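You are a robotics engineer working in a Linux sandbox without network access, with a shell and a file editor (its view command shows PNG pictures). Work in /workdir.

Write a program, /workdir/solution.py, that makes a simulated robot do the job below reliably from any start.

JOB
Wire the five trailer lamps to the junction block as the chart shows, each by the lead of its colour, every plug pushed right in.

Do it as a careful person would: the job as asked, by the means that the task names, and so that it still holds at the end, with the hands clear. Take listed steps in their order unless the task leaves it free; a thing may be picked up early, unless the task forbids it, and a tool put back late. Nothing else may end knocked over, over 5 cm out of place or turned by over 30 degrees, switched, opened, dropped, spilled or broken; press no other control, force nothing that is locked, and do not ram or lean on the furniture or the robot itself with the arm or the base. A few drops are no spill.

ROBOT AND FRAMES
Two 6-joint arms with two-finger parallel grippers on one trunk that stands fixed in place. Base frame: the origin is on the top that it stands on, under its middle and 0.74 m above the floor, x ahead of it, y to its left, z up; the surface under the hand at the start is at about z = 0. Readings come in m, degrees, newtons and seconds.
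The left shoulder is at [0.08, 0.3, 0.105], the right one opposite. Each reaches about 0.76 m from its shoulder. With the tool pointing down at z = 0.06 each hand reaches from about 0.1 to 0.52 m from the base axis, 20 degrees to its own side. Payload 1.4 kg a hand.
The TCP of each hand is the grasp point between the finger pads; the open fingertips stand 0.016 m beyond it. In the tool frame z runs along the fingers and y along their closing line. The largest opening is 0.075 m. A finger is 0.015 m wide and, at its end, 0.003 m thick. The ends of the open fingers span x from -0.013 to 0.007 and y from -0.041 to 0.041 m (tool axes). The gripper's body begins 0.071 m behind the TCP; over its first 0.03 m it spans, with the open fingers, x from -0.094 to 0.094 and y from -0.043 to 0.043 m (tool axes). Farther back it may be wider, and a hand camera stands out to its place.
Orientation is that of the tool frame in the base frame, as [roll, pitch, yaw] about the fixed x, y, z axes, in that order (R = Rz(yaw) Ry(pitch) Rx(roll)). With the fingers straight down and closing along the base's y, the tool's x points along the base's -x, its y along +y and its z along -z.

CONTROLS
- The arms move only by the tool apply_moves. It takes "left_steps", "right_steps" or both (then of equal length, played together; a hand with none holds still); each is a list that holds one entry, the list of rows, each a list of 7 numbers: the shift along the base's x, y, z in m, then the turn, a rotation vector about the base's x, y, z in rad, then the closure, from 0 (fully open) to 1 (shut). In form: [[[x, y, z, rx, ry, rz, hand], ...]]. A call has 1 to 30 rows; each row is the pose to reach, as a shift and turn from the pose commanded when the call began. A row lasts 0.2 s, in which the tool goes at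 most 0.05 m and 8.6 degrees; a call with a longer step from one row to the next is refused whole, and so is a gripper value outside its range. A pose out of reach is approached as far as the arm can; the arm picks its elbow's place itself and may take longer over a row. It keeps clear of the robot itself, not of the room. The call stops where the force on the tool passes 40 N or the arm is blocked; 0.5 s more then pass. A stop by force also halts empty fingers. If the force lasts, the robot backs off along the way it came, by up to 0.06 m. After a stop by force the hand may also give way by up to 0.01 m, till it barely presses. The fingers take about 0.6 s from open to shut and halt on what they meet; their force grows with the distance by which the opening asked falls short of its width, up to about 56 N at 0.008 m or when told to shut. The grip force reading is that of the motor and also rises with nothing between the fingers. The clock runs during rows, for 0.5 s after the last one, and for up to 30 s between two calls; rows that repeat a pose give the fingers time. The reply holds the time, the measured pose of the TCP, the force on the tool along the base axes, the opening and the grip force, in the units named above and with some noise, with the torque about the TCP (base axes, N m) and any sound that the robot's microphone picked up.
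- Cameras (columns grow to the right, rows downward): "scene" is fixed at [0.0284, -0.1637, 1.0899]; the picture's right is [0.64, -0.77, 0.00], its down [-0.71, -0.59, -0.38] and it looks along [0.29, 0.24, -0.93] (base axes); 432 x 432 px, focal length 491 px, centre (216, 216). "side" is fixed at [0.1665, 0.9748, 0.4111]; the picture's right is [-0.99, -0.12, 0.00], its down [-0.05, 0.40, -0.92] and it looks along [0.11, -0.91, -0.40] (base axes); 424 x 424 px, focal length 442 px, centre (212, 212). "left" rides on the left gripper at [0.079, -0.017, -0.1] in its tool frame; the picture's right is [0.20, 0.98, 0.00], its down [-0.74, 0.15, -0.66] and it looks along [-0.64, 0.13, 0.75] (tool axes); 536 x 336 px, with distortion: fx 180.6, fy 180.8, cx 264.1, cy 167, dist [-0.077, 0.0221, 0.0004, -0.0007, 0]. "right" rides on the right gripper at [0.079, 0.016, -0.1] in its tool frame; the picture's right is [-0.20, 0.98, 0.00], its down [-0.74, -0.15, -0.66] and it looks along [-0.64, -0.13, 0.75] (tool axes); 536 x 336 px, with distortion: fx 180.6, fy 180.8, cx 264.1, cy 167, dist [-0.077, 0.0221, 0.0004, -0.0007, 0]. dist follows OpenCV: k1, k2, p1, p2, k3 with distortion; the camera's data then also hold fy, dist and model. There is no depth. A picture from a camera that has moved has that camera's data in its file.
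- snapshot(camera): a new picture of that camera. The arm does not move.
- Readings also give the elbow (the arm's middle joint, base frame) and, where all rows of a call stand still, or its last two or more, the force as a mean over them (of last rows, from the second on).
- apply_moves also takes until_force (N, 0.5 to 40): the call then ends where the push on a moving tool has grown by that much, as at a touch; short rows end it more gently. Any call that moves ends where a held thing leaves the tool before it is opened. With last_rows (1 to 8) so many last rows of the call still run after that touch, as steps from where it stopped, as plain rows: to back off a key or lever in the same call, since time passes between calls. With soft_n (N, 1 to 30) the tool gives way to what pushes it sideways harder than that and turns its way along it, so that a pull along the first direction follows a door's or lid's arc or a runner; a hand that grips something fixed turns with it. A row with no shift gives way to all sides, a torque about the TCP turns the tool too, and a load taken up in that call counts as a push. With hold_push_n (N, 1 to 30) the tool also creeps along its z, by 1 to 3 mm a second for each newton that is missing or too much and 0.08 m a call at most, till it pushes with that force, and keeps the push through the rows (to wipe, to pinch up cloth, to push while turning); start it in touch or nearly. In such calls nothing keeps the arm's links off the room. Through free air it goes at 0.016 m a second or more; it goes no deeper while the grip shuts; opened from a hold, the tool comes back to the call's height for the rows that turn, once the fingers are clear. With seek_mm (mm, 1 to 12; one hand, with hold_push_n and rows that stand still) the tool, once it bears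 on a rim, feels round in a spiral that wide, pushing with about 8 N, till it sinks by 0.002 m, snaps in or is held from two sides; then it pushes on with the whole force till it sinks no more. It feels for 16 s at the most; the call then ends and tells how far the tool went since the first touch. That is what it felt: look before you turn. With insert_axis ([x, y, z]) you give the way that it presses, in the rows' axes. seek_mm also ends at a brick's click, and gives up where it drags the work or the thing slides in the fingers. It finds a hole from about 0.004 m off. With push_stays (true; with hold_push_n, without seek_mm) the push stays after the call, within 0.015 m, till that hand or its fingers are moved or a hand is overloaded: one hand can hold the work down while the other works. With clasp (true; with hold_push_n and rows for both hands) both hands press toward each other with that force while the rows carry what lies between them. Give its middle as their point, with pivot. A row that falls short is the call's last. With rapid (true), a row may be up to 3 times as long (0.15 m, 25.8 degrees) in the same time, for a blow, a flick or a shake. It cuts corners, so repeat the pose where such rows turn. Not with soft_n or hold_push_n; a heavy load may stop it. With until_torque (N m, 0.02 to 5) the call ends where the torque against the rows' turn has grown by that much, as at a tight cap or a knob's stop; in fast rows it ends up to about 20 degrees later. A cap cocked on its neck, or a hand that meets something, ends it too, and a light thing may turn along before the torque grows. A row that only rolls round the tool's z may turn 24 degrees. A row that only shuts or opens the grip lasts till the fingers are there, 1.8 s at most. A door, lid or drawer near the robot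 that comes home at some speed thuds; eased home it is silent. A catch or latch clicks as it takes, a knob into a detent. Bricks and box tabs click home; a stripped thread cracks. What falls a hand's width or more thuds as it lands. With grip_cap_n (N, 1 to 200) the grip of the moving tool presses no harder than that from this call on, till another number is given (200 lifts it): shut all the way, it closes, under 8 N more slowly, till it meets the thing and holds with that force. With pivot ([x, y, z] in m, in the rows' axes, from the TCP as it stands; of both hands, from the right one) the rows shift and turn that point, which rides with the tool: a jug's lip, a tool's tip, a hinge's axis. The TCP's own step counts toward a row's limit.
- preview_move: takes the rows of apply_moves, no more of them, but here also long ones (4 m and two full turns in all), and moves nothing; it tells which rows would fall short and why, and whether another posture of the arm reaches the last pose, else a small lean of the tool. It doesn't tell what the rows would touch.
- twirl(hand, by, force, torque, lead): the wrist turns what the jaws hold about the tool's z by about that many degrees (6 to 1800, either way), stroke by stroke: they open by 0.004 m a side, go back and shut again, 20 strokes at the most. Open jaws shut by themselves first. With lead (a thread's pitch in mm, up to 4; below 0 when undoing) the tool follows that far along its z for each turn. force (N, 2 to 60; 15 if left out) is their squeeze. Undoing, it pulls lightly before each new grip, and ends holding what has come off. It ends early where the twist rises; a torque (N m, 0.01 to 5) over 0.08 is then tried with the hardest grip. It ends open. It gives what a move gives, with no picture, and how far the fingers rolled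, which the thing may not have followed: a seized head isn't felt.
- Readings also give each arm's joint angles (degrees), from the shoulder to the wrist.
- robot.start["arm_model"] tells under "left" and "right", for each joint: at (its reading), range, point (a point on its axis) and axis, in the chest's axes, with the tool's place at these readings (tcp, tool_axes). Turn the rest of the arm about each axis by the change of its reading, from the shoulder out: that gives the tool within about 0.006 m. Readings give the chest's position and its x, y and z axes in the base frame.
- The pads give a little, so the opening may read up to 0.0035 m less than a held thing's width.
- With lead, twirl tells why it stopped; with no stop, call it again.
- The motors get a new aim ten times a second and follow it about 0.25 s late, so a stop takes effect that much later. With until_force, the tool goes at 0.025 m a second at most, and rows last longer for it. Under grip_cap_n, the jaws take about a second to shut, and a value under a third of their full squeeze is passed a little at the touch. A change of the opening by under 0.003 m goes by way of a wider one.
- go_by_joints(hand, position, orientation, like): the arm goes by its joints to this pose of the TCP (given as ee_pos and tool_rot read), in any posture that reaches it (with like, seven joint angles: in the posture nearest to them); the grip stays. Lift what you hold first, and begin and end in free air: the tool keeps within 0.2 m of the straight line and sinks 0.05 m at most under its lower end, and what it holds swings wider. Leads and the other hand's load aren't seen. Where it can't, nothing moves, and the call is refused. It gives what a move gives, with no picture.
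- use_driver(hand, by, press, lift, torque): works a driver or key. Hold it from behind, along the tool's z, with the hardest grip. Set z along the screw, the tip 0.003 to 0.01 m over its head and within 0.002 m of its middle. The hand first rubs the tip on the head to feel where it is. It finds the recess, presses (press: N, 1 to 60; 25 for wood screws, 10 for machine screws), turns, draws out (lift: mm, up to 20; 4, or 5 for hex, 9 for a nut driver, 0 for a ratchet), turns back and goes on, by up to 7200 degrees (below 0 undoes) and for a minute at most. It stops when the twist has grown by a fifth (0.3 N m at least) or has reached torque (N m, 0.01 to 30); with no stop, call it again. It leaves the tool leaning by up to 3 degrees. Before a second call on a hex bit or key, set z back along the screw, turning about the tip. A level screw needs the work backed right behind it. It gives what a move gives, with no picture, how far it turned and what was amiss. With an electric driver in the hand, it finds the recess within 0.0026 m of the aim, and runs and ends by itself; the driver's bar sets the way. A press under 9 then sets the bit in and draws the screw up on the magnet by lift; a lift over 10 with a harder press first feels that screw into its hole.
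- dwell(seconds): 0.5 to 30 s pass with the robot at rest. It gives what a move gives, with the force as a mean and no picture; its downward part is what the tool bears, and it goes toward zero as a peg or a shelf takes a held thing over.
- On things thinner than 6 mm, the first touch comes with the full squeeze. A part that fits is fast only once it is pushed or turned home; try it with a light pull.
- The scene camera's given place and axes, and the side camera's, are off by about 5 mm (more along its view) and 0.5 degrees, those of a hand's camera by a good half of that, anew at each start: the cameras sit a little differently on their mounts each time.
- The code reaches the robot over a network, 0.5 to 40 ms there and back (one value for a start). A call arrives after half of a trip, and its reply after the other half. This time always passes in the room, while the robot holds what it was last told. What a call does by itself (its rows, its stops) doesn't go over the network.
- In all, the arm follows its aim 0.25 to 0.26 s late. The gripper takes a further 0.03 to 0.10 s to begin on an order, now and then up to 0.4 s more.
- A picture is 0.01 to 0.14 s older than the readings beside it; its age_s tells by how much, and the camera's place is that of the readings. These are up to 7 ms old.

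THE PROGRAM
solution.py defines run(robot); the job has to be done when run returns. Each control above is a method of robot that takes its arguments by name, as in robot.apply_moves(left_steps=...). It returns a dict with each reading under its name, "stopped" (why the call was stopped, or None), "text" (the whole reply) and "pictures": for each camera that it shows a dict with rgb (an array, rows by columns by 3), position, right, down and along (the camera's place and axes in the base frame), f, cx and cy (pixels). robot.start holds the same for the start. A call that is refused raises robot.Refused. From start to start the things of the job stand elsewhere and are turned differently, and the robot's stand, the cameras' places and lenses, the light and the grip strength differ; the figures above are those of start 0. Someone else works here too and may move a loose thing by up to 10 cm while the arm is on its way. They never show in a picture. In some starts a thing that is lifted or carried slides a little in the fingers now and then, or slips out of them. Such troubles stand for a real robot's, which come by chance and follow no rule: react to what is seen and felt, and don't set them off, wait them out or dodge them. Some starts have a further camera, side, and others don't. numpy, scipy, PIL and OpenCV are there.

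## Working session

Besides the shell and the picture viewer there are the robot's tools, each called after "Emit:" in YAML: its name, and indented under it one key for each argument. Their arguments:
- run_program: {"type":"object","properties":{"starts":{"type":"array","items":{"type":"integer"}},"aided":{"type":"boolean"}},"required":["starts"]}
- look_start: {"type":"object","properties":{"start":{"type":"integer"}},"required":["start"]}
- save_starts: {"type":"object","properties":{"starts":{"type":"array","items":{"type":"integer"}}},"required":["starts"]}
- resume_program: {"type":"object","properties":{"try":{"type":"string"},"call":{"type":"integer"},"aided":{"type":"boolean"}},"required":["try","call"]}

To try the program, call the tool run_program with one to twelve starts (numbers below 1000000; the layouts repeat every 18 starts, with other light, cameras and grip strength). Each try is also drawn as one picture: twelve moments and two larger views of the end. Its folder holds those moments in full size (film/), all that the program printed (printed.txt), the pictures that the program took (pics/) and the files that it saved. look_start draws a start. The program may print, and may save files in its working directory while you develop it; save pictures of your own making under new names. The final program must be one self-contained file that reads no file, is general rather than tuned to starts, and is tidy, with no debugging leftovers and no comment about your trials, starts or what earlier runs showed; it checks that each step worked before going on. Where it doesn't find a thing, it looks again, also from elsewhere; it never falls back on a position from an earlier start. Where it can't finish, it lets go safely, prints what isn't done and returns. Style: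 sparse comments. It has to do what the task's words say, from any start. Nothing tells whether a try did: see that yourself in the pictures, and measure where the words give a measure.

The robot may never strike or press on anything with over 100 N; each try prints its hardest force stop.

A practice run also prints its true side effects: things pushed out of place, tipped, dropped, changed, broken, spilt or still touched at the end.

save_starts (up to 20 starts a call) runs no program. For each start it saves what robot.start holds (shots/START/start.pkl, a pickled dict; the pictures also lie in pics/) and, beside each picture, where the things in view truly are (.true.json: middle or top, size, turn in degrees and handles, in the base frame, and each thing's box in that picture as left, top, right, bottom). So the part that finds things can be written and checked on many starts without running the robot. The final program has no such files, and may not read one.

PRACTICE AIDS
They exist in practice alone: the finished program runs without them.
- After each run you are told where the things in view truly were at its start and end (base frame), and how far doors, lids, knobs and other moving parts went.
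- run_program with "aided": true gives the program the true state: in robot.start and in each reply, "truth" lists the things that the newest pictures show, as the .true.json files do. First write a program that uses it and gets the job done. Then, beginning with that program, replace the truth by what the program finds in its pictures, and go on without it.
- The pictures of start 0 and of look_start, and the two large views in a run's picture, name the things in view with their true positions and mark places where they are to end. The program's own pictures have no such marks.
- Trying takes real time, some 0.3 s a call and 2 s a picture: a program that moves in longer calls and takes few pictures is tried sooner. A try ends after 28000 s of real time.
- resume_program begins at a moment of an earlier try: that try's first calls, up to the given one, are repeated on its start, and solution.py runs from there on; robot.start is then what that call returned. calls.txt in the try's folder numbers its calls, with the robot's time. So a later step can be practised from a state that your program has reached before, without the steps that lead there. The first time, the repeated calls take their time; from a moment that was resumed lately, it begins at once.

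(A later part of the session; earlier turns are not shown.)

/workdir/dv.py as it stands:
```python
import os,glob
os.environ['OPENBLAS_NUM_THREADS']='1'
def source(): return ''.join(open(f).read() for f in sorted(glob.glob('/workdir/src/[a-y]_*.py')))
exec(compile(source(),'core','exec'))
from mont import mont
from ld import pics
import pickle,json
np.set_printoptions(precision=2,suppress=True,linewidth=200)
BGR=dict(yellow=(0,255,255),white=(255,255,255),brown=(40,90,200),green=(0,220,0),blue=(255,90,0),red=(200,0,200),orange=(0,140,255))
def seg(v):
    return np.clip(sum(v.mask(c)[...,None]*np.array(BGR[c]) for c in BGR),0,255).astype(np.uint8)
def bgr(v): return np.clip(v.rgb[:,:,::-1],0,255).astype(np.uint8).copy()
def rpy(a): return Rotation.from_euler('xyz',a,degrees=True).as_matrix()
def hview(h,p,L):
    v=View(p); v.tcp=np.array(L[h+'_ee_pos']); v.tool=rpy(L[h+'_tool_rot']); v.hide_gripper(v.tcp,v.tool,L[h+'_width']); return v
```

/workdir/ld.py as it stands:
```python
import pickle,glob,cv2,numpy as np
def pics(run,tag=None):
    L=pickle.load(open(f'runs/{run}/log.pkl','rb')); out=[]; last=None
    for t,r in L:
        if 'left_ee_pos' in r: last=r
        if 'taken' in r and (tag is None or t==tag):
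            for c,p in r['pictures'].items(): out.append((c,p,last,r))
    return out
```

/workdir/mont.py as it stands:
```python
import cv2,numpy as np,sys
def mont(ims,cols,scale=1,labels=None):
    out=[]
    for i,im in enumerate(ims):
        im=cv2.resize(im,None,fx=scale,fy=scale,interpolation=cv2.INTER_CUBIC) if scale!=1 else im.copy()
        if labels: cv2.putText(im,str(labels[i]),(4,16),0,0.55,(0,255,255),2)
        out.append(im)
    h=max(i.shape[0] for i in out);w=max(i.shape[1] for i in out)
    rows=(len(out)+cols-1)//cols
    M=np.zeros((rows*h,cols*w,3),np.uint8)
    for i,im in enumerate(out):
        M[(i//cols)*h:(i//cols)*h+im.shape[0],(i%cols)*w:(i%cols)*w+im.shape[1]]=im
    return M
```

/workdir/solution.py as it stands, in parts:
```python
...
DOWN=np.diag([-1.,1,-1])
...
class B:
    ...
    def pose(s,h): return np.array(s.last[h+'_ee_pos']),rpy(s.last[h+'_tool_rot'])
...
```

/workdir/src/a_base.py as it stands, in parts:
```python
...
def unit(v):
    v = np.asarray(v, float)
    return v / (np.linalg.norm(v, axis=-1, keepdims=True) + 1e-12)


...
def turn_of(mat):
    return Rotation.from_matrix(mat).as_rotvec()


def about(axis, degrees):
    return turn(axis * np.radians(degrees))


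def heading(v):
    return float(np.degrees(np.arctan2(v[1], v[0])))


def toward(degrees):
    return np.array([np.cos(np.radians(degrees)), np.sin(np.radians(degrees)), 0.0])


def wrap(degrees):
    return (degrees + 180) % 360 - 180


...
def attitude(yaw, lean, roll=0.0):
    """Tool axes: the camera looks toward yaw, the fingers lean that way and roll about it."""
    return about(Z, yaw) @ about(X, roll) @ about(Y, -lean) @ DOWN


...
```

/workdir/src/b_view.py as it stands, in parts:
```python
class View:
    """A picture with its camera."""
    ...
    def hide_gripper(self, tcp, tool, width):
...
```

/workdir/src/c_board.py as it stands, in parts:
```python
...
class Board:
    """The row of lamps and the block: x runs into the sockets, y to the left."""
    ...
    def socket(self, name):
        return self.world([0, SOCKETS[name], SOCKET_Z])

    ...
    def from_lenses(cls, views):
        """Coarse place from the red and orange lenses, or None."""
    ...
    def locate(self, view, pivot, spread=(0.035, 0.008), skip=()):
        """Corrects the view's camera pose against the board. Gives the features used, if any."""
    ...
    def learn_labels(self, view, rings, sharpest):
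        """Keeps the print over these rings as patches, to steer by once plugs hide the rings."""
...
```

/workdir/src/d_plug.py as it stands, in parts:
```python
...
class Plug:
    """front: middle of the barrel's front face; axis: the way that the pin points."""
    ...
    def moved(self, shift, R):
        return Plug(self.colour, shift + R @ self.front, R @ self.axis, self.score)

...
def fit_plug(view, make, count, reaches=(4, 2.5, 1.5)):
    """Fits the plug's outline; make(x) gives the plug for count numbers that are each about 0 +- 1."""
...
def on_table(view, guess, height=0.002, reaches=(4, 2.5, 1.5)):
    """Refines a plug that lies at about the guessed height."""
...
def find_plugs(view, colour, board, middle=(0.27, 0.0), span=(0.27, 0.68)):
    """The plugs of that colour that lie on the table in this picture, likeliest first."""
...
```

View /workdir/v/a.png

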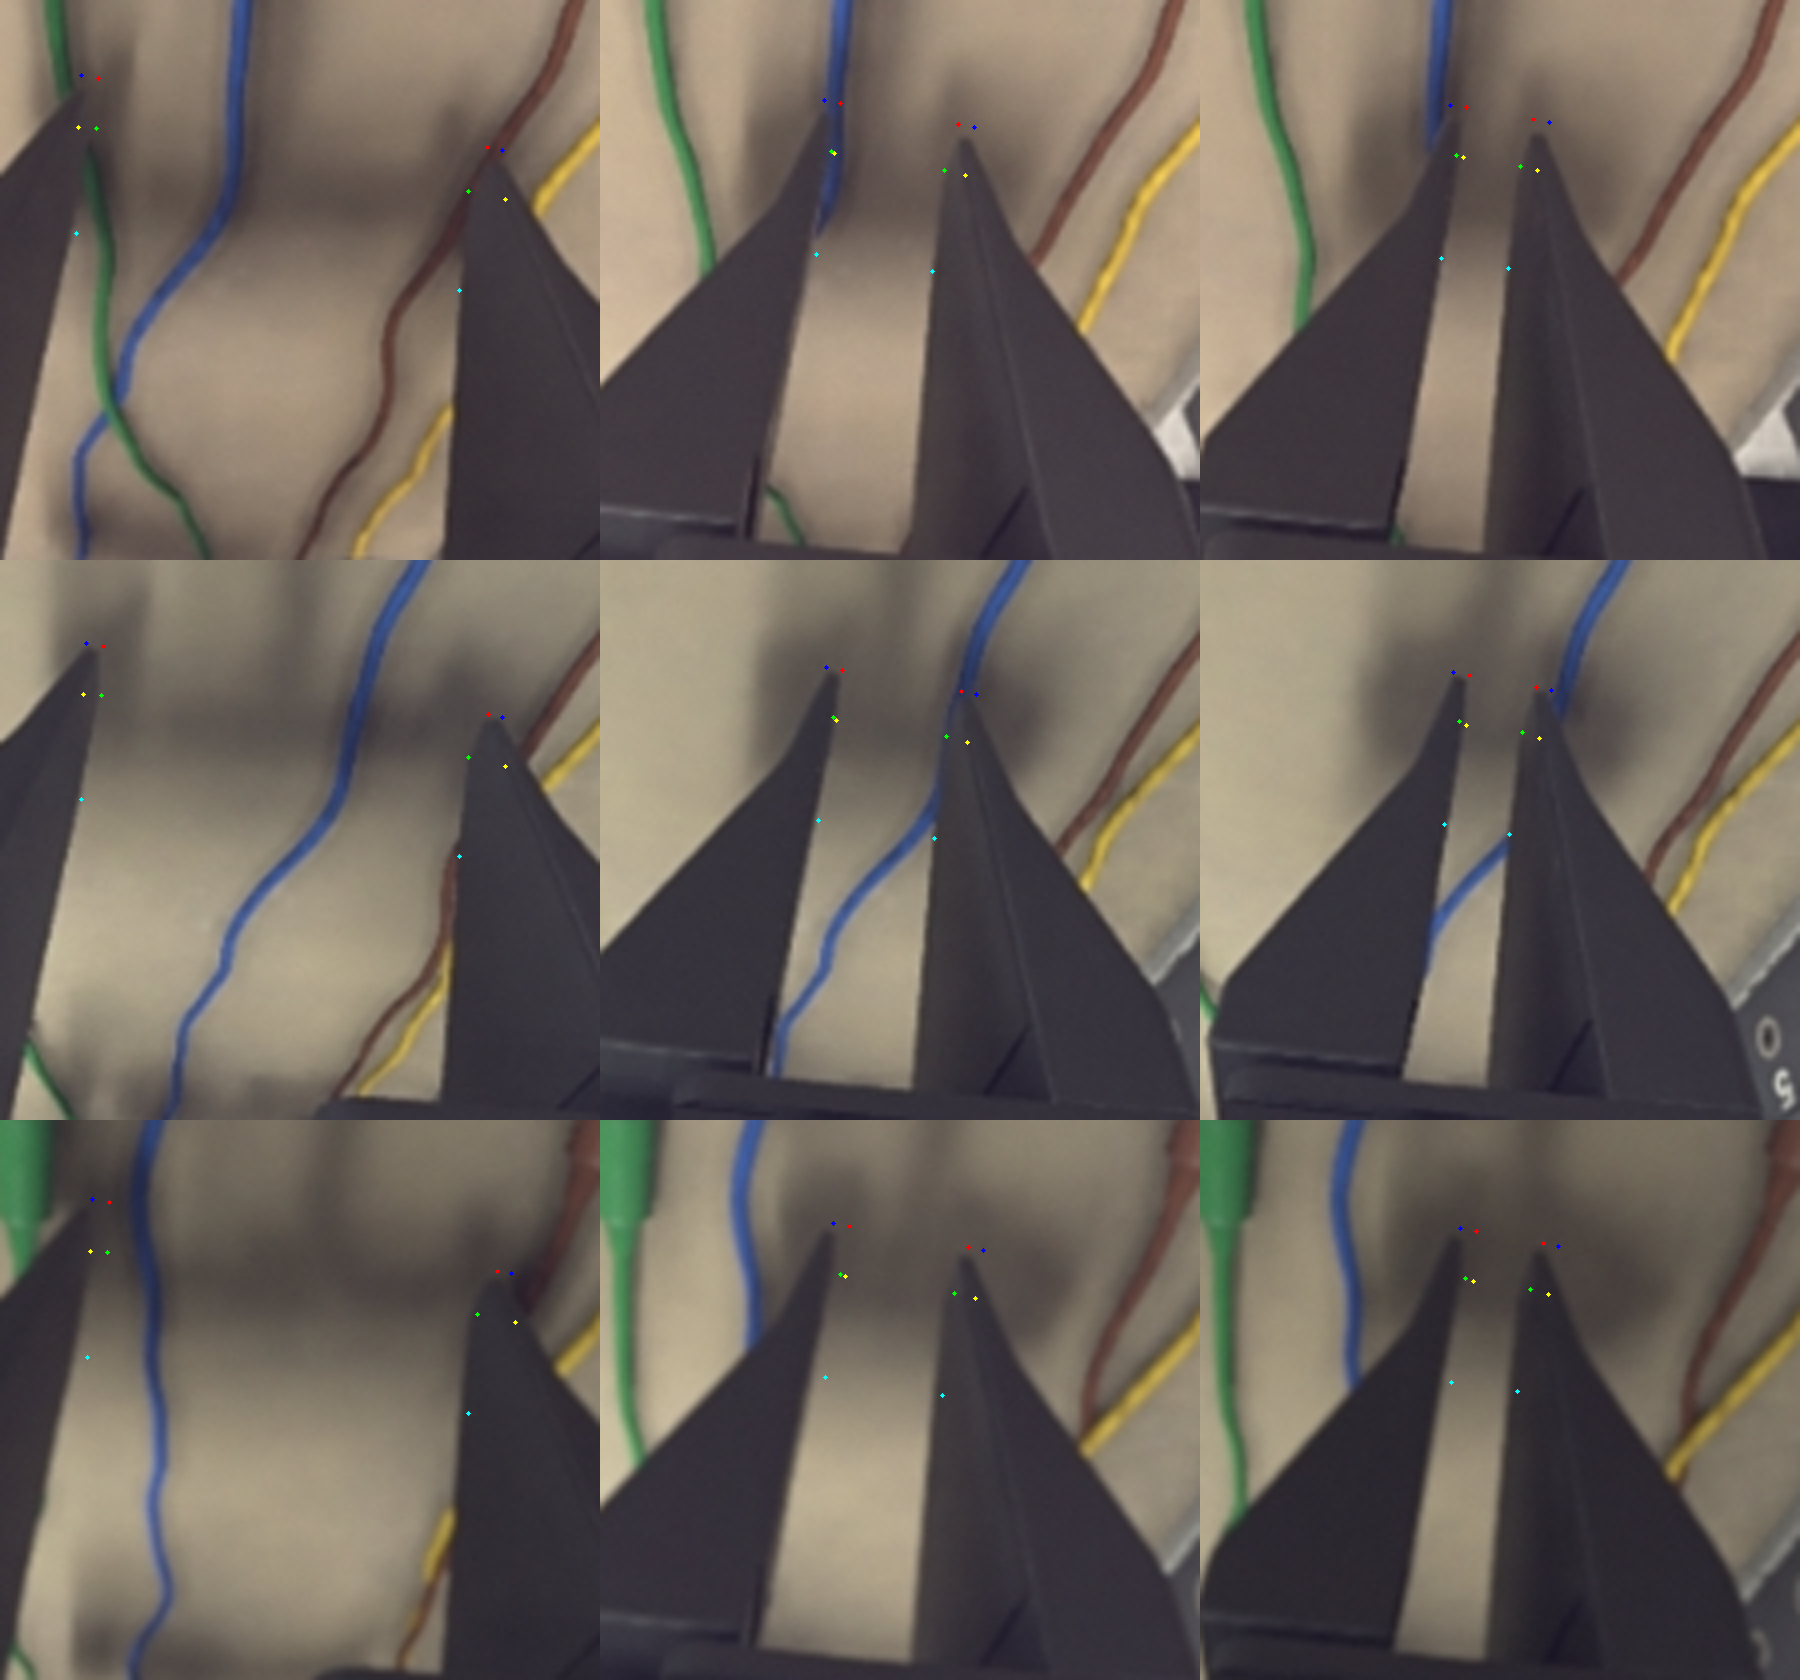

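```bash
cd /workdir; ls runs/003_start0/pics | head -12; head -20 runs/003_start0/calls.txt | cut -c1-200; df -h /workdir | tail -1
cat > src/e_arm.py <<'E'


SIDE = {"left": 1, "right": -1}
UPPER_ARM, FOREARM = 0.264, 0.2522


def posture(hand, p, R):
    """How many degrees the nearest joint has left at this pose (below 0: out of reach), the elbow and the wrist."""
    base = np.array([0.06, 0.3 * SIDE[hand], 0.105])
    centre = p - 0.044 * R[:, 0] - 0.1662 * R[:, 2] - base
    out = unit(centre * [1, 1, 0])
    across = np.array([-out[1], out[0], 0.0])
    sideways = R[:, 2] @ across
    link = unit(R[:, 2] - sideways * across)
    wrist = centre - 0.074 * link
    r, h = wrist @ out - 0.02, wrist[2]
    cosine = (r * r + h * h - UPPER_ARM ** 2 - FOREARM ** 2) / (2 * UPPER_ARM * FOREARM)
    bend = np.arccos(np.clip(cosine, -1, 1))
    shoulder = np.arctan2(r, h) - np.arctan2(FOREARM * np.sin(bend), UPPER_ARM + FOREARM * np.cos(bend))
    pitch = np.degrees(np.arctan2(link @ out, link[2]) % (2 * np.pi) - shoulder - bend) - 13.75
    zero = np.cross(across, link)
    roll = np.degrees(np.arctan2(np.cross(zero, R[:, 0]) @ R[:, 2], zero @ R[:, 0]))
    spare = min(88 - abs(pitch), 118 - abs(roll), 75 - np.degrees(np.arcsin(abs(sideways))), 150 - np.degrees(bend),
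                (0.93 - cosine) * 100, 70 + np.degrees(shoulder), 125 - abs(heading(out)))
    elbow = base + 0.02 * out + UPPER_ARM * (np.sin(shoulder) * out + np.cos(shoulder) * Z)
    return spare, elbow, base + wrist, (heading(out), np.degrees(shoulder), np.degrees(bend) + 13.75, pitch, np.degrees(np.arcsin(sideways)), roll)
E
cat > t4.py <<'E'
from dv import *
L=pickle.load(open('runs/003_start0/log.pkl','rb'))
for t,r in L:
    if 'left_ee_pos' in r and np.random.rand()<0.4:
        for h in HANDS:
            s=posture(h,np.array(r[h+'_ee_pos']),rpy(r[h+'_tool_rot']))
            print(h,np.array(r[h+'_joint angles'])[[0,1,3,4,5,6]],np.array(s[3]),'%.0f'%s[0],(s[1]-r[h+'_elbow'])*1e3)
E
python3 t4.py
```

```text
000_left.json
000_left.png
000_right.json
000_right.png
000_scene.json
000_scene.png
000_side.json
000_side.png
003_left.json
003_left.png
005_left.json
005_left.png
1 1.6 s apply_moves
2 3.1 s apply_moves
3 3.1 s snapshot
4 4.5 s apply_moves
5 4.5 s snapshot
6 6.2 s apply_moves
7 6.2 s snapshot
8 7.6 s apply_moves
9 7.6 s snapshot
10 8.7 s apply_moves
11 8.7 s snapshot
12 9.9 s apply_moves
13 9.9 s snapshot
14 11.2 s apply_moves
15 11.2 s snapshot
16 13.0 s apply_moves
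17 13.0 s snapshot
18 14.1 s apply_moves
19 14.1 s snapshot
20 15.9 s apply_moves
/dev/vda        252G  1.7G   80G   3% /
left [ 20.4  13.5 109.   38.6  96.9  19.2] [-20.36  13.43 109.04  38.5    6.9  -19.2 ] 50 [ 0.75  1.5  -0.92]
right [ 0.2 24.9 72.7 82.7 89.9  0.8] [ 0.23 25.04 72.5  82.76  0.1   0.83] 5 [-1.07 -1.67  1.69]
left [ 35.   12.4 109.8  32.7 106.5  31. ] [-34.98  12.37 109.8   32.76  16.46 -31.02] 54 [-2.57 -0.69 -2.13]
right [ 0.2 24.9 72.7 82.7 89.9  0.8] [ 0.25 25.01 72.54 82.75  0.1   0.85] 5 [-1.17 -1.63  1.74]
left [ 44.   25.4  90.5  45.5 107.1  41.1] [-44.01  25.37  90.51  45.52  17.01 -41.01] 42 [0.33 0.62 1.74]
right [ 0.2 24.9 72.7 82.7 89.9  0.8] [ 0.25 25.04 72.5  82.76  0.1   0.85] 5 [-1.07 -1.63  1.69]
left [  1.2   6.5 102.5  62.2  85.3 -28.3] [ -1.25   6.53 102.49  62.23  -4.64  28.29] 26 [-1.48  1.71 -1.91]
right [ 0.2 24.9 72.6 82.7 89.9  0.8] [ 0.25 25.04 72.5  82.76  0.1   0.85] 5 [-1.07 -1.63  1.69]
left [-47.5   0.   99.1  80.9  89.9 -47.4] [47.43  0.01 99.05 80.94  0.   47.33] 7 [1.86 0.46 2.  ]
right [-22.    7.5 114.7  34.4  81.  -19.9] [-22.02   7.55 114.66  34.36   9.   -19.85] 49 [-1.49 -1.61 -1.89]
left [-47.5   0.   99.1  81.   89.9 -47.4] [47.49 -0.03 99.08 80.88 -0.07 47.39] 7 [1.71 0.33 2.  ]
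right [  9.2 -11.3 136.2  15.7  95.8   7.1] [  9.23 -11.24 136.15  15.64  -5.79   7.11] 28 [ 1.26 -0.04  2.14]
left [-47.5   0.   99.   81.   89.9 -47.4] [47.46 -0.03 99.05 80.91 -0.07 47.46] 7 [ 1.23 -0.67 -2.  ]
right [-0.2 15.4 92.6 71.7 90.   0. ] [-0.22 15.48 92.56 71.76 -0.    0.08] 16 [-0.33  0.05 -2.08]
left [-47.5   0.   99.   81.   89.9 -47.4] [47.47 -0.02 99.04 80.91 -0.07 47.37] 7 [-0.54 -1.02  2.  ]
right [  1.1   6.4 102.6  62.3  85.1 -28.3] [  1.07   6.36 102.62  62.26   4.86 -28.27] 26 [ 3.65 -1.08  0.47]
left [-47.5   0.   99.   80.9  89.9 -47.4] [47.44 -0.02 99.04 80.91 -0.07 47.34] 7 [-0.33  0.77  3.3 ]
right [-43.   -1.2 100.6  81.6  89.7 -46.2] [-43.    -1.16 100.63  81.6    0.33 -46.2 ] 6 [ 0.11 -0.39 -1.65]
left [ 28.2  12.3 106.1  61.4  89.7  28. ] [-28.2   12.33 106.12  61.36  -0.35 -28.  ] 27 [ 2.11 -0.49  0.21]
right [ 35.8   4.3 117.8  36.3  62.2 -52. ] [ 35.8    4.37 117.82  36.28  27.8  -51.94] 46 [-1.97 -0.33  2.03]
left [ 38.9  10.  108.8  61.4  89.8 -51.1] [-38.95   9.97 108.79  61.4   -0.13  51.05] 27 [-0.41 -0.5  -1.78]
right [ 35.9   4.4 117.8  36.3  62.1 -52. ] [ 35.88   4.41 117.84  36.22  27.81 -51.96] 46 [1.24 0.22 1.02]
```

```bash
cd /workdir; sed -i 's/    return spare, elbow, base + wrist, (heading.*/    return spare, elbow, base + wrist/' src/e_arm.py
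cat >> src/e_arm.py <<'E'


def angles(R):
    """Yaw, lean and roll of these tool axes."""
    yaw, roll, lean = Rotation.from_matrix(R @ DOWN).as_euler("ZXY", degrees=True)
    return np.array([yaw, -lean, roll])


class Arm:
    """One arm: its readings, its camera and its moves."""

    def __init__(self, robot, name):
        self.robot, self.name = robot, name
        self.mount = np.zeros(3)
        self.take(robot.start)
        self.opening = self.width

    def take(self, reply):
        self.p = np.array(reply[self.name + "_ee_pos"], float)
        self.R = Rotation.from_euler("xyz", reply[self.name + "_tool_rot"], degrees=True).as_matrix()
        self.width = reply[self.name + "_width"]
        self.force = np.array(reply[self.name + "_ft_force"], float)
        self.reply = reply

    def view(self, picture):
        view = View(picture)
        view.p = view.p + self.R @ self.mount
        view.hide_gripper(self.p, self.R, self.width)
        return view

    def look(self):
        return self.view(self.robot.snapshot(camera=self.name)["pictures"][self.name])

    def play(self, poses, opening=None, **options):
        """One call through these poses, each reckoned from the measured pose. Tells whether it ran to its end."""
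        self.opening = self.opening if opening is None else opening
        closure = float(np.clip(1 - self.opening / 0.075, 0, 1))
        rows = [[*map(float, p - self.p), *map(float, turn_of(R @ self.R.T)), closure] for p, R in poses]
        self.take(self.robot.apply_moves(**{self.name + "_steps": [rows]}, **options))
        return not self.reply["stopped"]

    def between(self, start, end, step):
        """Poses from start to end; the hand turns the way round that the wrist allows."""
        ends = []
        for p, R in (start, end):
            bearing = heading(p - [0.06, 0.3 * SIDE[self.name], 0])
            turned = angles(R)
            ends.append(np.r_[p, bearing + wrap(turned[0] - bearing), turned[1:]])
        change = ends[1] - ends[0]
        count = int(max(1, np.ceil(np.hypot(np.linalg.norm(change[:3]) / step, np.linalg.norm(change[3:]) / 7))))
        return [(v[:3], attitude(*v[3:])) for v in ends[0] + np.outer(np.arange(1, count + 1) / count, change)]

    def go(self, *stations, step=0.04, opening=None, settle=0, **options):
        poses = []
        for station in stations:
            poses += self.between(poses[-1] if poses else (self.p, self.R), station, step)
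        while poses:
            count = 1
            while count < min(len(poses), 28) and np.linalg.norm(turn_of(poses[count][1] @ self.R.T)) < 2.0:
                count += 1
            part, poses = poses[:count], poses[count:]
            if not self.play(part + part[-1:] * (0 if poses else settle), opening, **options):
                return False
        return True

    def shift(self, by, **options):
        return self.go((self.p + by, self.R), **options)

    def grip(self, opening, rows=1, **options):
        return self.play([(self.p, self.R)] * rows, opening, **options)
E
cat > devwrap.py <<'E'


import pickle as _pk, time as _tm, traceback as _tb
_LOG = []
_T0 = _tm.time()
def dbg(*a):
    s = ' '.join(np.array2string(x, precision=1, suppress_small=True) if isinstance(x, np.ndarray) else ('%.3f' % x if isinstance(x, float) else str(x)) for x in a)
    with open('dbg.txt', 'a') as f: f.write('[%d] %s\n' % (_Proxy.n, s))
def keep(tag, **k):
    _LOG.append(('keep', _Proxy.n, tag, k))
class _Proxy:
    n = 0
    def __init__(s, robot):
        s._r = robot; s.start = robot.start; s.Refused = robot.Refused; s.truth = robot.start.get('truth'); _LOG.append(('start', 0, {}, s._strip(robot.start)))
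    def _strip(s, r):
        r = dict(r)
        if 'pictures' in r: r['pictures'] = {c: {k: v for k, v in p.items() if k != 'rgb'} for c, p in r['pictures'].items()}
        return r
    def __getattr__(s, name):
        f = getattr(s._r, name)
        def call(**k):
            r = f(**k); _Proxy.n += 1
            _LOG.append((name, _Proxy.n, k, s._strip(r)))
            if 'truth' in r: s.truth = r['truth']
            if name == 'apply_moves':
                h = 'left' if 'left_steps' in k else 'right'; rows = k[h + '_steps'][0]
                extra = [l for l in r['text'].split('\n') if ':' not in l[:22] or l.startswith('sound')]
                dbg('   mv', h[0], len(rows), np.array(rows[-1][:3]) * 1e3, np.degrees(rows[-1][3:6]), {a: b for a, b in k.items() if 'steps' not in a} or '', '-> t%.1f' % r['time'], np.array(r[h + '_ee_pos']) * 1e3, 'F', np.array(r[h + '_ft_force']), 'w%.1f' % (r[h + '_width'] * 1e3), r['stopped'] or '', r.get('sound', '') or '')
            return r
        return call
_run = run
def run(robot):
    try:
        _run(_Proxy(robot))
    except Exception:
        dbg(_tb.format_exc()); print(_tb.format_exc()[-600:])
    finally:
        dbg('real', _tm.time() - _T0)
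        _pk.dump(_LOG, open('log.pkl', 'wb'))
E
cat > mk.py <<'E'
import sys,glob
s=''.join(open(f).read() for f in sorted(glob.glob('/workdir/src/[a-y]_*.py')))
for f in sys.argv[1:]: s+=open(f).read()
s+=open('/workdir/devwrap.py').read()
compile(s,'x','exec'); open('/workdir/solution.py','w').write(s); print(len(s.split('\n')),'lines')
E
python3 - <<'E'
import json,pickle
T=json.load(open('/workdir/shots/0/pics/000_scene.true.json'))
print(T.keys()); print(T['things'][:4])
for i in range(18):
    th={}
    for c in ('scene','side','left','right'):
        try: L=json.load(open(f'/workdir/shots/{i}/pics/000_{c}.true.json'))['things']
        except: continue
        for t in L:
            if 'plug' in t['name']: th[(t['name'][:2],t['centre'][1]>0)]=t
    print(i,' '.join(f"{k[0]}({t['centre'][0]:.2f},{t['centre'][1]:.2f})" for k,t in sorted(th.items(),key=lambda kv:(not kv[0][1],kv[1]['centre'][0]))))
L=pickle.load(open('/workdir/runs/002_start0/log.pkl','rb'))
print([ (t,r['text']) for t,r in L if r['stopped']][:1])
print(L[-3][1].keys())
E
```

```text
dict_keys(['time_s', 'things'])
[{'name': 'yellow lead', 'centre': [0.389, 0.022, 0.003], 'corners': [[0.382, -0.255, 0.007], [0.396, 0.299, 0.007], [0.396, 0.299, 0.007], [0.382, -0.255, 0.007]], 'top_z': 0.007, 'box': [168, 163, 350, 310]}, {'name': 'yellow plug', 'centre': [0.396, 0.323, 0.007], 'size': [0.013, 0.013, 0.048], 'yaw': -39.0, 'tilt': 90, 'foot_top_z': [0.0, 0.013], 'box': [154, 152, 169, 164]}, {'name': 'yellow plug', 'centre': [0.381, -0.279, 0.007], 'size': [0.013, 0.013, 0.048], 'yaw': -5.0, 'tilt': 90, 'foot_top_z': [0.0, 0.013], 'box': [349, 309, 369, 325]}, {'name': 'white lead', 'centre': [0.169, 0.188, 0.003], 'corners': [[0.181, 0.465, 0.007], [0.181, 0.465, 0.007], [0.157, -0.089, 0.007], [0.157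, -0.089, 0.007]], 'top_z': 0.007, 'box': [83, 206, 227, 340]}]
0 wh(0.18,0.49) gr(0.24,0.21) bl(0.30,0.42) br(0.37,0.43) ye(0.40,0.32) wh(0.16,-0.11) bl(0.26,-0.18) gr(0.34,-0.38) br(0.36,-0.17) ye(0.38,-0.28)
1 gr(0.13,0.40) wh(0.20,0.35) bl(0.34,0.40) br(0.37,0.44) ye(0.39,0.29) wh(0.16,-0.24) gr(0.26,-0.18) bl(0.30,-0.20) br(0.37,-0.16) ye(0.39,-0.31)
2 gr(0.25,0.28) bl(0.27,0.43) ye(0.30,0.22) wh(0.34,0.44) br(0.38,0.31) gr(0.15,-0.32) wh(0.22,-0.15) bl(0.26,-0.17) br(0.34,-0.29) ye(0.37,-0.38)
3 wh(0.18,0.41) gr(0.33,0.33) bl(0.36,0.39) br(0.37,0.47) ye(0.39,0.26) wh(0.16,-0.19) bl(0.27,-0.21) br(0.33,-0.13) ye(0.35,-0.34) gr(0.40,-0.25)
4 wh(0.17,0.43) gr(0.18,0.26) bl(0.28,0.35) br(0.34,0.41) ye(0.35,0.25) wh(0.14,-0.17) gr(0.17,-0.34) bl(0.24,-0.25) br(0.32,-0.19) ye(0.35,-0.35)
5 wh(0.22,0.32) gr(0.24,0.20) ye(0.27,0.18) br(0.28,0.35) bl(0.38,0.29) gr(0.16,-0.39) wh(0.18,-0.28) br(0.33,-0.24) ye(0.36,-0.41) bl(0.39,-0.31)
6 wh(0.16,0.23) gr(0.24,0.14) bl(0.27,0.27) br(0.36,0.19) ye(0.40,0.27) wh(0.17,-0.37) bl(0.29,-0.33) ye(0.39,-0.33) br(0.40,-0.41)
7 gr(0.12,0.38) wh(0.21,0.36) bl(0.26,0.36) ye(0.30,0.28) br(0.32,0.41) wh(0.12,-0.21) gr(0.24,-0.21) bl(0.30,-0.24) br(0.33,-0.19) ye(0.37,-0.31)
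8 wh(0.12,0.41) gr(0.13,0.21) ye(0.20,0.38) bl(0.22,0.21) br(0.27,0.33) wh(0.12,-0.20) gr(0.13,-0.39) bl(0.17,-0.38) ye(0.21,-0.22) br(0.29,-0.27)
9 wh(0.25,0.49) ye(0.25,0.31) bl(0.30,0.48) br(0.33,0.47) gr(0.38,0.43) wh(0.22,-0.11) bl(0.27,-0.12) br(0.32,-0.13) ye(0.34,-0.27) gr(0.37,-0.17)
10 bl(0.20,0.46) gr(0.23,0.37) wh(0.28,0.53) br(0.36,0.45) ye(0.39,0.34) gr(0.15,-0.23) wh(0.22,-0.07) bl(0.28,-0.13) ye(0.35,-0.25) br(0.40,-0.11)
11 gr(0.23,0.30) wh(0.32,0.37) br(0.36,0.41) bl(0.39,0.31) ye(0.40,0.24) gr(0.17,-0.30) wh(0.22,-0.23) bl(0.36,-0.29) br(0.38,-0.18) ye(0.39,-0.36)
12 wh(0.19,0.36) gr(0.30,0.28) bl(0.32,0.40) br(0.34,0.49) ye(0.39,0.34) wh(0.22,-0.24) bl(0.29,-0.18) gr(0.31,-0.32) br(0.36,-0.11) ye(0.39,-0.26)
13 wh(0.17,0.44) bl(0.30,0.34) ye(0.32,0.45) br(0.37,0.26) gr(0.42,0.16) bl(0.17,-0.25) wh(0.27,-0.14) gr(0.30,-0.43) br(0.40,-0.34) ye(0.43,-0.14)
14 gr(0.18,0.19) wh(0.19,0.40) bl(0.27,0.25) br(0.34,0.32) ye(0.40,0.31) wh(0.23,-0.20) gr(0.29,-0.40) bl(0.33,-0.35) br(0.35,-0.28) ye(0.40,-0.29)
15 gr(0.10,0.41) bl(0.20,0.30) wh(0.28,0.47) ye(0.39,0.22) br(0.40,0.32) wh(0.18,-0.12) gr(0.24,-0.17) bl(0.28,-0.30) ye(0.38,-0.38) br(0.39,-0.28)
16 wh(0.13,0.35) bl(0.24,0.12) ye(0.26,0.18) br(0.28,0.32) gr(0.34,0.09) wh(0.13,-0.25) ye(0.29,-0.39) bl(0.33,-0.47) br(0.34,-0.28)
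17 gr(0.15,0.23) wh(0.16,0.37) bl(0.24,0.26) ye(0.32,0.15) br(0.38,0.22) wh(0.21,-0.23) gr(0.21,-0.36) bl(0.30,-0.34) ye(0.31,-0.45) br(0.38,-0.38)
[('f', "time: 9.7\nleft_ee_pos: [0.391, 0.3219, 0.0213]\nleft_tool_rot: [179.2, -0.4, -92.7]\nleft_ft_force: [-1.4, 0.0, 0.9]\nleft_ft_torque: [-0.03, 0.04, -0.03]\nleft_width: 0.0381\nleft_finger_force: 0.0\nleft_joint angles: [-11.3, 19.6, 0.0, 105.6, 55.7, 89.8, 76.0]\nleft_elbow: [0.1678, 0.3212, 0.3547]\nright_ee_pos: [0.3972, -0.2976, 0.1315]\nright_tool_rot: [179.9, -0.3, 179.4]\nright_ft_force: [-0.4, -0.2, -0.1]\nright_ft_torque: [-0.01, 0.0, -0.03]\nright_width: 0.0747\nright_finger_force: 0.0\nright_joint angles: [0.2, 24.9, 0.0, 72.7, 82.7, 89.9, 0.8]\nright_elbow: [0.1928, -0.2978, 0.3425]\nleft joints allow a turn about the tool's z of: [200.0, -40.0]\nchest position: [0.0, 0.0001, 0.105]\nchest axes: [[1.0, 0.0, 0.0], [0.0, 1.0, 0.0], [0.0, 0.0, 1.0]]\nstopped in row 2 (left hand): the force on the tool changed by as much as was asked; the commanded pose now lies on the row's line, as far along as the tool got")]
dict_keys(['stopped', 'text', 'time', 'left_ee_pos', 'left_tool_rot', 'left_ft_force', 'left_ft_torque', 'left_width', 'left_finger_force', 'left_joint angles', 'left_elbow', 'right_ee_pos', 'right_tool_rot', 'right_ft_force', 'right_ft_torque', 'right_width', 'right_finger_force', 'right_joint angles', 'right_elbow', "left joints allow a turn about the tool's z of", 'chest position', 'chest axes', 'truth', 'pictures'])
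```

```bash
cd /workdir; cat > x1.py <<'E'


LEAN = 35
GRIP_AHEAD, GRIP_BELOW = 0.023, 0.0106


def grasp_pose(plug, lean=LEAN):
    yaw = heading(plug.axis)
    return plug.front - GRIP_AHEAD * toward(yaw) + GRIP_BELOW * Z, attitude(yaw, lean)


def tr(robot, colour, near):
    T = [t for t in robot.truth if t['name'] == colour + ' plug']
    if not T: return None
    t = min(T, key=lambda t: np.linalg.norm(np.array(t['centre']) - near))
    return np.array(t['centre']) * 1e3, t['yaw'], t['tilt']


def in_hand(arm, view, guess):
    def make(x):
        R = attitude(0, LEAN).T
        local = Plug(guess.colour, guess.front + R @ (x[:3] * [0.004, 0.0015, 0.002]), R @ about(Y, 3 * x[3]) @ about(Z, 1.0 * x[4]) @ R.T @ guess.axis)
        return local.moved(arm.p, arm.R)
    plug = fit_plug(view, make, 5)
    return plug.moved(-arm.R.T @ arm.p, arm.R.T)


def run(robot):
    arms = {h: Arm(robot, h) for h in HANDS}
    views = [arms[c].view(p) if c in arms else View(p) for c, p in robot.start['pictures'].items()]
    board = Board.from_lenses(views)
    dbg('board', board.origin * 1e3, board.yaw)
    board.yaw = 0
    truth = robot.start['truth']
    for h, name in (('left', 'left side'), ('right', '5')):
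        arm = arms[h]
        plugs = [t for t in truth if 'plug' in t['name'] and t['centre'][1] * SIDE[h] > 0.17 and 0.23 < t['centre'][0] < board.origin[0] - 0.05]
        def clear(t):
            return min(np.linalg.norm(np.array(t['centre']) - u['centre']) for u in truth if 'plug' in u['name'] and u is not t)
        t = max(plugs, key=lambda t: clear(t) + (0.2 if 'blue' in t['name'] else 0) * SIDE[h] * -1)
        colour = t['name'].split()[0]
        plug = Plug(colour, np.array(t['centre']) + 0.0155 * SIDE[h] * Y, SIDE[h] * Y)
        s = board.socket(name)
        arm.go((s + [-0.06, 0, 0.03], attitude(0, LEAN)), settle=1)
        v = arm.look(); p0 = v.p.copy()
        f = board.locate(v, arm.p, (0.04, 0.012)); dbg('survey', f, (v.p - p0) * 1e3)
        board.learn_labels(v, [k for k in f if isinstance(k, str)], {})
        p, R = grasp_pose(plug)
        arm.go((arm.p + 0.05 * Z, arm.R), (p + 0.07 * Z, R), opening=0.032, settle=1)
        for up in (0.035, 0.012, None):
            v = arm.look()
            found = find_plugs(v, colour, board, plug.middle, (0.05, 0.05))
            dbg('look', up, [(q.at(0.0155) * 1e3, heading(q.axis), q.score) for q in found], 'true', tr(robot, colour, plug.middle))
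            plug = on_table(v, found[0], 0.005) if found else on_table(v, plug, 0.003)
            keep('plug', front=plug.front, axis=plug.axis, colour=colour)
            dbg(' fit', plug.at(0.0155) * 1e3, heading(plug.axis), plug.score)
            p, R = grasp_pose(plug)
            if up: arm.go((p + up * Z, R), settle=1)
        arm.go((p - 0.012 * Z, R), step=0.004, until_force=7)
        v = arm.look()
        fit = on_table(v, plug, 0.003); keep('plug', front=fit.front, axis=fit.axis, colour=colour)
        flat = attitude(0, LEAN)
        dbg('down', fit.at(0.0155) * 1e3, heading(fit.axis), fit.score, 'rel', flat @ arm.R.T @ (fit.front - arm.p) * 1e3, 'true', tr(robot, colour, plug.middle))
        arm.play([(arm.p + 0.0005 * Z, arm.R)] * 2, 0.0)
        v = arm.look(); dbg('shut', 'true', tr(robot, colour, plug.middle))
        held = Plug(colour, flat.T @ [GRIP_AHEAD, 0, -GRIP_BELOW], flat.T @ X)
        def refit(v, held):
            held = in_hand(arm, v, held); w = held.moved(arm.p, arm.R)
            keep('plug', front=w.front, axis=w.axis, colour=colour)
            dbg('held', flat @ held.front * 1e3, flat @ held.axis * 57.3, held.score, 'true', tr(robot, colour, arm.p))
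            return held
        refit(v, held)
        arm.shift(0.06 * Z, step=0.02, settle=1)
        v = arm.look(); held = refit(v, held)
        R = attitude(0, LEAN)
        goal = s - 0.03 * X - R @ held.front
        arm.go((arm.p + 0.02 * Z, arm.R), (goal + [-0.02, 0, 0.06], R), (goal, R), step=0.025, settle=1)
        for gap in (0.018, 0.013, 0.013, None):
            v = arm.look(); held = refit(v, held)
            p0, R0 = v.p.copy(), v.R.copy()
            f = board.locate(v, arm.p, (0.04, 0.012))
            tilt = v.R @ R0.T
            true_p, true_R = v.p + tilt @ (arm.p - p0), tilt @ arm.R
            dbg('locate', f, (true_p - arm.p) * 1e3, np.degrees(turn_of(tilt)), 'front-socket', (true_p + true_R @ held.front - s) * 1e3)
            if gap:
                want = s - gap * X - R @ held.front
                arm.go((arm.p + tilt.T @ (want - true_p), tilt.T @ R), step=0.01, settle=1)
        axis = tilt.T @ X
        arm.play([(arm.p, arm.R)] * 10, hold_push_n=20, seek_mm=4, insert_axis=[float(a) for a in axis])
        dbg(arm.reply['text'].split('chest axes')[1])
        v = arm.look(); held = refit(v, held)
        p0, R0 = v.p.copy(), v.R.copy()
        f = board.locate(v, arm.p, (0.04, 0.012), skip=[name])
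        tilt = v.R @ R0.T
        true_p, true_R = v.p + tilt @ (arm.p - p0), tilt @ arm.R
        dbg('after', f, (true_p - arm.p) * 1e3, np.degrees(turn_of(tilt)), 'front-socket', (true_p + true_R @ held.front - s) * 1e3)
        arm.grip(0.024, 2)
        arm.look(); dbg('open', tr(robot, colour, arm.p), arm.reply['text'].split('chest axes')[1])
        arm.shift(np.array([-0.008, 0, 0.03]), step=0.015, settle=1)
        arm.look(); dbg('up', tr(robot, colour, arm.p))
        arm.go((arm.p + 0.05 * Z, arm.R), (np.array([0.28, 0.36 * SIDE[h], 0.16]), attitude(0, 20)))
    robot.snapshot(camera='scene')
E
python3 mk.py x1.py
```

```text
739 lines
```

Emit:
run_program:
  starts: [0,4,6]
  aided: true

```text
start 0: the program ran to its end; ended at 49 s after 39 calls; force stops 0; side effects: none; picture: runs/004_start0/film.png
truly, at the start (base frame, m): yellow lead middle [0.389, 0.022, 0.003]; yellow plug middle [0.396, 0.323, 0.007], turned -39.0 degrees; yellow plug middle [0.381, -0.279, 0.007], turned -5.0 degrees; white lead middle [0.169, 0.188, 0.003]; white plug middle [0.183, 0.488, 0.007], turned -2.0 degrees; white plug middle [0.156, -0.112, 0.007], turned -5.0 degrees; brown lead middle [0.365, 0.134, 0.003]; brown plug middle [0.366, 0.435, 0.007], turned -4.0 degrees; brown plug middle [0.363, -0.167, 0.007], turned -3.0 degrees; green lead middle [0.298, -0.081, 0.004]; green plug middle [0.245, 0.213, 0.007], turned 179.0 degrees; green plug middle [0.343, -0.376, 0.007], turned -5.0 degrees; blue lead middle [0.281, 0.121, 0.003]; blue plug middle [0.302, 0.421, 0.007], turned -152.0 degrees; blue plug middle [0.263, -0.178, 0.007], turned -79.0 degrees; wiring chart middle [0.648, 0.11, 0.133], turned -92.0 degrees
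truly, at the end (base frame, m): yellow lead middle [0.389, 0.022, 0.003]; yellow plug middle [0.396, 0.323, 0.007], turned -39.0 degrees; yellow plug middle [0.381, -0.279, 0.007], turned -5.0 degrees; white lead middle [0.169, 0.188, 0.003]; white plug middle [0.183, 0.488, 0.007], turned -2.0 degrees; white plug middle [0.156, -0.112, 0.007], turned -5.0 degrees; brown lead middle [0.365, 0.134, 0.003]; brown plug middle [0.366, 0.435, 0.007], turned -4.0 degrees; brown plug middle [0.363, -0.167, 0.007], turned -3.0 degrees; green lead middle [0.298, -0.081, 0.004]; green plug middle [0.245, 0.213, 0.007], turned 179.0 degrees; green plug middle [0.343, -0.376, 0.007], turned -5.0 degrees; blue lead middle [0.281, 0.121, 0.003]; blue plug middle [0.302, 0.421, 0.007], turned -152.0 degrees; blue plug middle [0.263, -0.178, 0.007], turned -79.0 degrees; wiring chart middle [0.648, 0.11, 0.133], turned -92.0 degrees
~~~~~~~^^^^^^^^^^^^^^^^^^^^^^^^^^^^^^^^^^^^^^^^^^^^^^^^^^^^^^^^^^^^^^^^^
  File "solution.py", line 566, in play
    self.take(self.robot.apply_moves(**{self.name + "_steps": [rows]}, **options))
              ~~~~~~~~~~~~~~~~~~~~~~^^^^^^^^^^^^^^^^^^^^^^^^^^^^^^^^^^^^^^^^^^^^^
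  File "solution.py", line 721, in call
    r = f(**k); _Proxy.n += 1
    return self._answer()
           ~~~~~~~~~~~~^^
Refused: row 1 steps farther than a row can; nothing moved

start 4: the program ran to its end; ended at 85 s after 59 calls; force stops 0; side effects: none; picture: runs/004_start4/film.png
truly, at the start (base frame, m): yellow lead middle [0.354, -0.049, 0.003]; yellow plug middle [0.355, 0.252, 0.007], turned -38.0 degrees; yellow plug middle [0.353, -0.349, 0.007], turned -3.0 degrees; white lead middle [0.157, 0.132, 0.003]; white plug middle [0.173, 0.432, 0.007], turned -3.0 degrees; white plug middle [0.141, -0.168, 0.007], turned -6.0 degrees; brown lead middle [0.335, 0.113, 0.003]; brown plug middle [0.344, 0.413, 0.007], turned -6.0 degrees; brown plug middle [0.324, -0.188, 0.007], turned -5.0 degrees; green lead middle [0.173, -0.04, 0.003]; green plug middle [0.18, 0.261, 0.007], turned -4.0 degrees; green plug middle [0.167, -0.341, 0.007], turned -6.0 degrees; blue lead middle [0.258, 0.05, 0.003]; blue plug middle [0.277, 0.35, 0.007], turned -145.0 degrees; blue plug middle [0.24, -0.25, 0.007], turned -8.0 degrees; wiring chart middle [0.604, 0.04, 0.133], turned -90.0 degrees
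truly, at the end (base frame, m): yellow lead middle [0.354, -0.049, 0.003]; yellow plug middle [0.355, 0.252, 0.007], turned -38.0 degrees; yellow plug middle [0.353, -0.349, 0.007], turned -3.0 degrees; white lead middle [0.157, 0.132, 0.003]; white plug middle [0.173, 0.432, 0.007], turned -3.0 degrees; white plug middle [0.141, -0.168, 0.007], turned -6.0 degrees; brown lead middle [0.335, 0.113, 0.003]; brown plug middle [0.344, 0.413, 0.007], turned -6.0 degrees; brown plug middle [0.324, -0.188, 0.007], turned -5.0 degrees; green lead middle [0.173, -0.04, 0.003]; green plug middle [0.18, 0.261, 0.007], turned -4.0 degrees; green plug middle [0.167, -0.341, 0.007], turned -6.0 degrees; blue lead middle [0.25, 0.059, 0.006]; blue plug middle [0.36, 0.284, 0.031], turned -17.0 degrees; blue plug middle [0.241, -0.238, 0.007], turned 174.0 degrees

start 6: the program ran to its end; ended at 79 s after 59 calls; force stops 0; side effects: none; picture: runs/004_start6/film.png
truly, at the start (base frame, m): yellow lead middle [0.393, -0.031, 0.004]; yellow plug middle [0.4, 0.269, 0.007], turned 170.0 degrees; yellow plug middle [0.39, -0.331, 0.007], turned 5.0 degrees; white lead middle [0.167, -0.071, 0.003]; white plug middle [0.163, 0.23, 0.007], turned 1.0 degrees; white plug middle [0.172, -0.372, 0.007], turned -2.0 degrees; brown lead middle [0.397, -0.113, 0.005]; brown plug middle [0.365, 0.186, 0.007], turned 178.0 degrees; brown plug middle [0.402, -0.411, 0.007], turned -7.0 degrees; green lead middle [0.226, -0.155, 0.003]; green plug middle [0.238, 0.145, 0.007], turned -5.0 degrees; blue lead middle [0.276, -0.027, 0.003]; blue plug middle [0.267, 0.273, 0.007], turned -140.0 degrees; blue plug middle [0.286, -0.328, 0.007], turned -3.0 degrees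; wiring chart middle [0.649, -0.058, 0.133], turned -92.0 degrees
truly, at the end (base frame, m): yellow lead middle [0.393, -0.031, 0.004]; yellow plug middle [0.4, 0.269, 0.007], turned 170.0 degrees; yellow plug middle [0.39, -0.331, 0.007], turned 5.0 degrees; white lead middle [0.167, -0.071, 0.003]; white plug middle [0.163, 0.23, 0.007], turned 1.0 degrees; white plug middle [0.172, -0.372, 0.007], turned -2.0 degrees; brown lead middle [0.397, -0.113, 0.005]; brown plug middle [0.365, 0.186, 0.007], turned 178.0 degrees; brown plug middle [0.402, -0.411, 0.007], turned -7.0 degrees; green lead middle [0.221, -0.155, 0.003]; green plug middle [0.238, 0.144, 0.007], turned 5.0 degrees; green plug middle [0.214, -0.456, 0.007], turned 22.0 degrees; blue lead middle [0.266, 0.037, 0.011]; blue plug middle [0.269, 0.304, 0.007], turned 11.0 degrees; blue plug middle [0.411, -0.081, 0.035], turned 6.0 degrees
```

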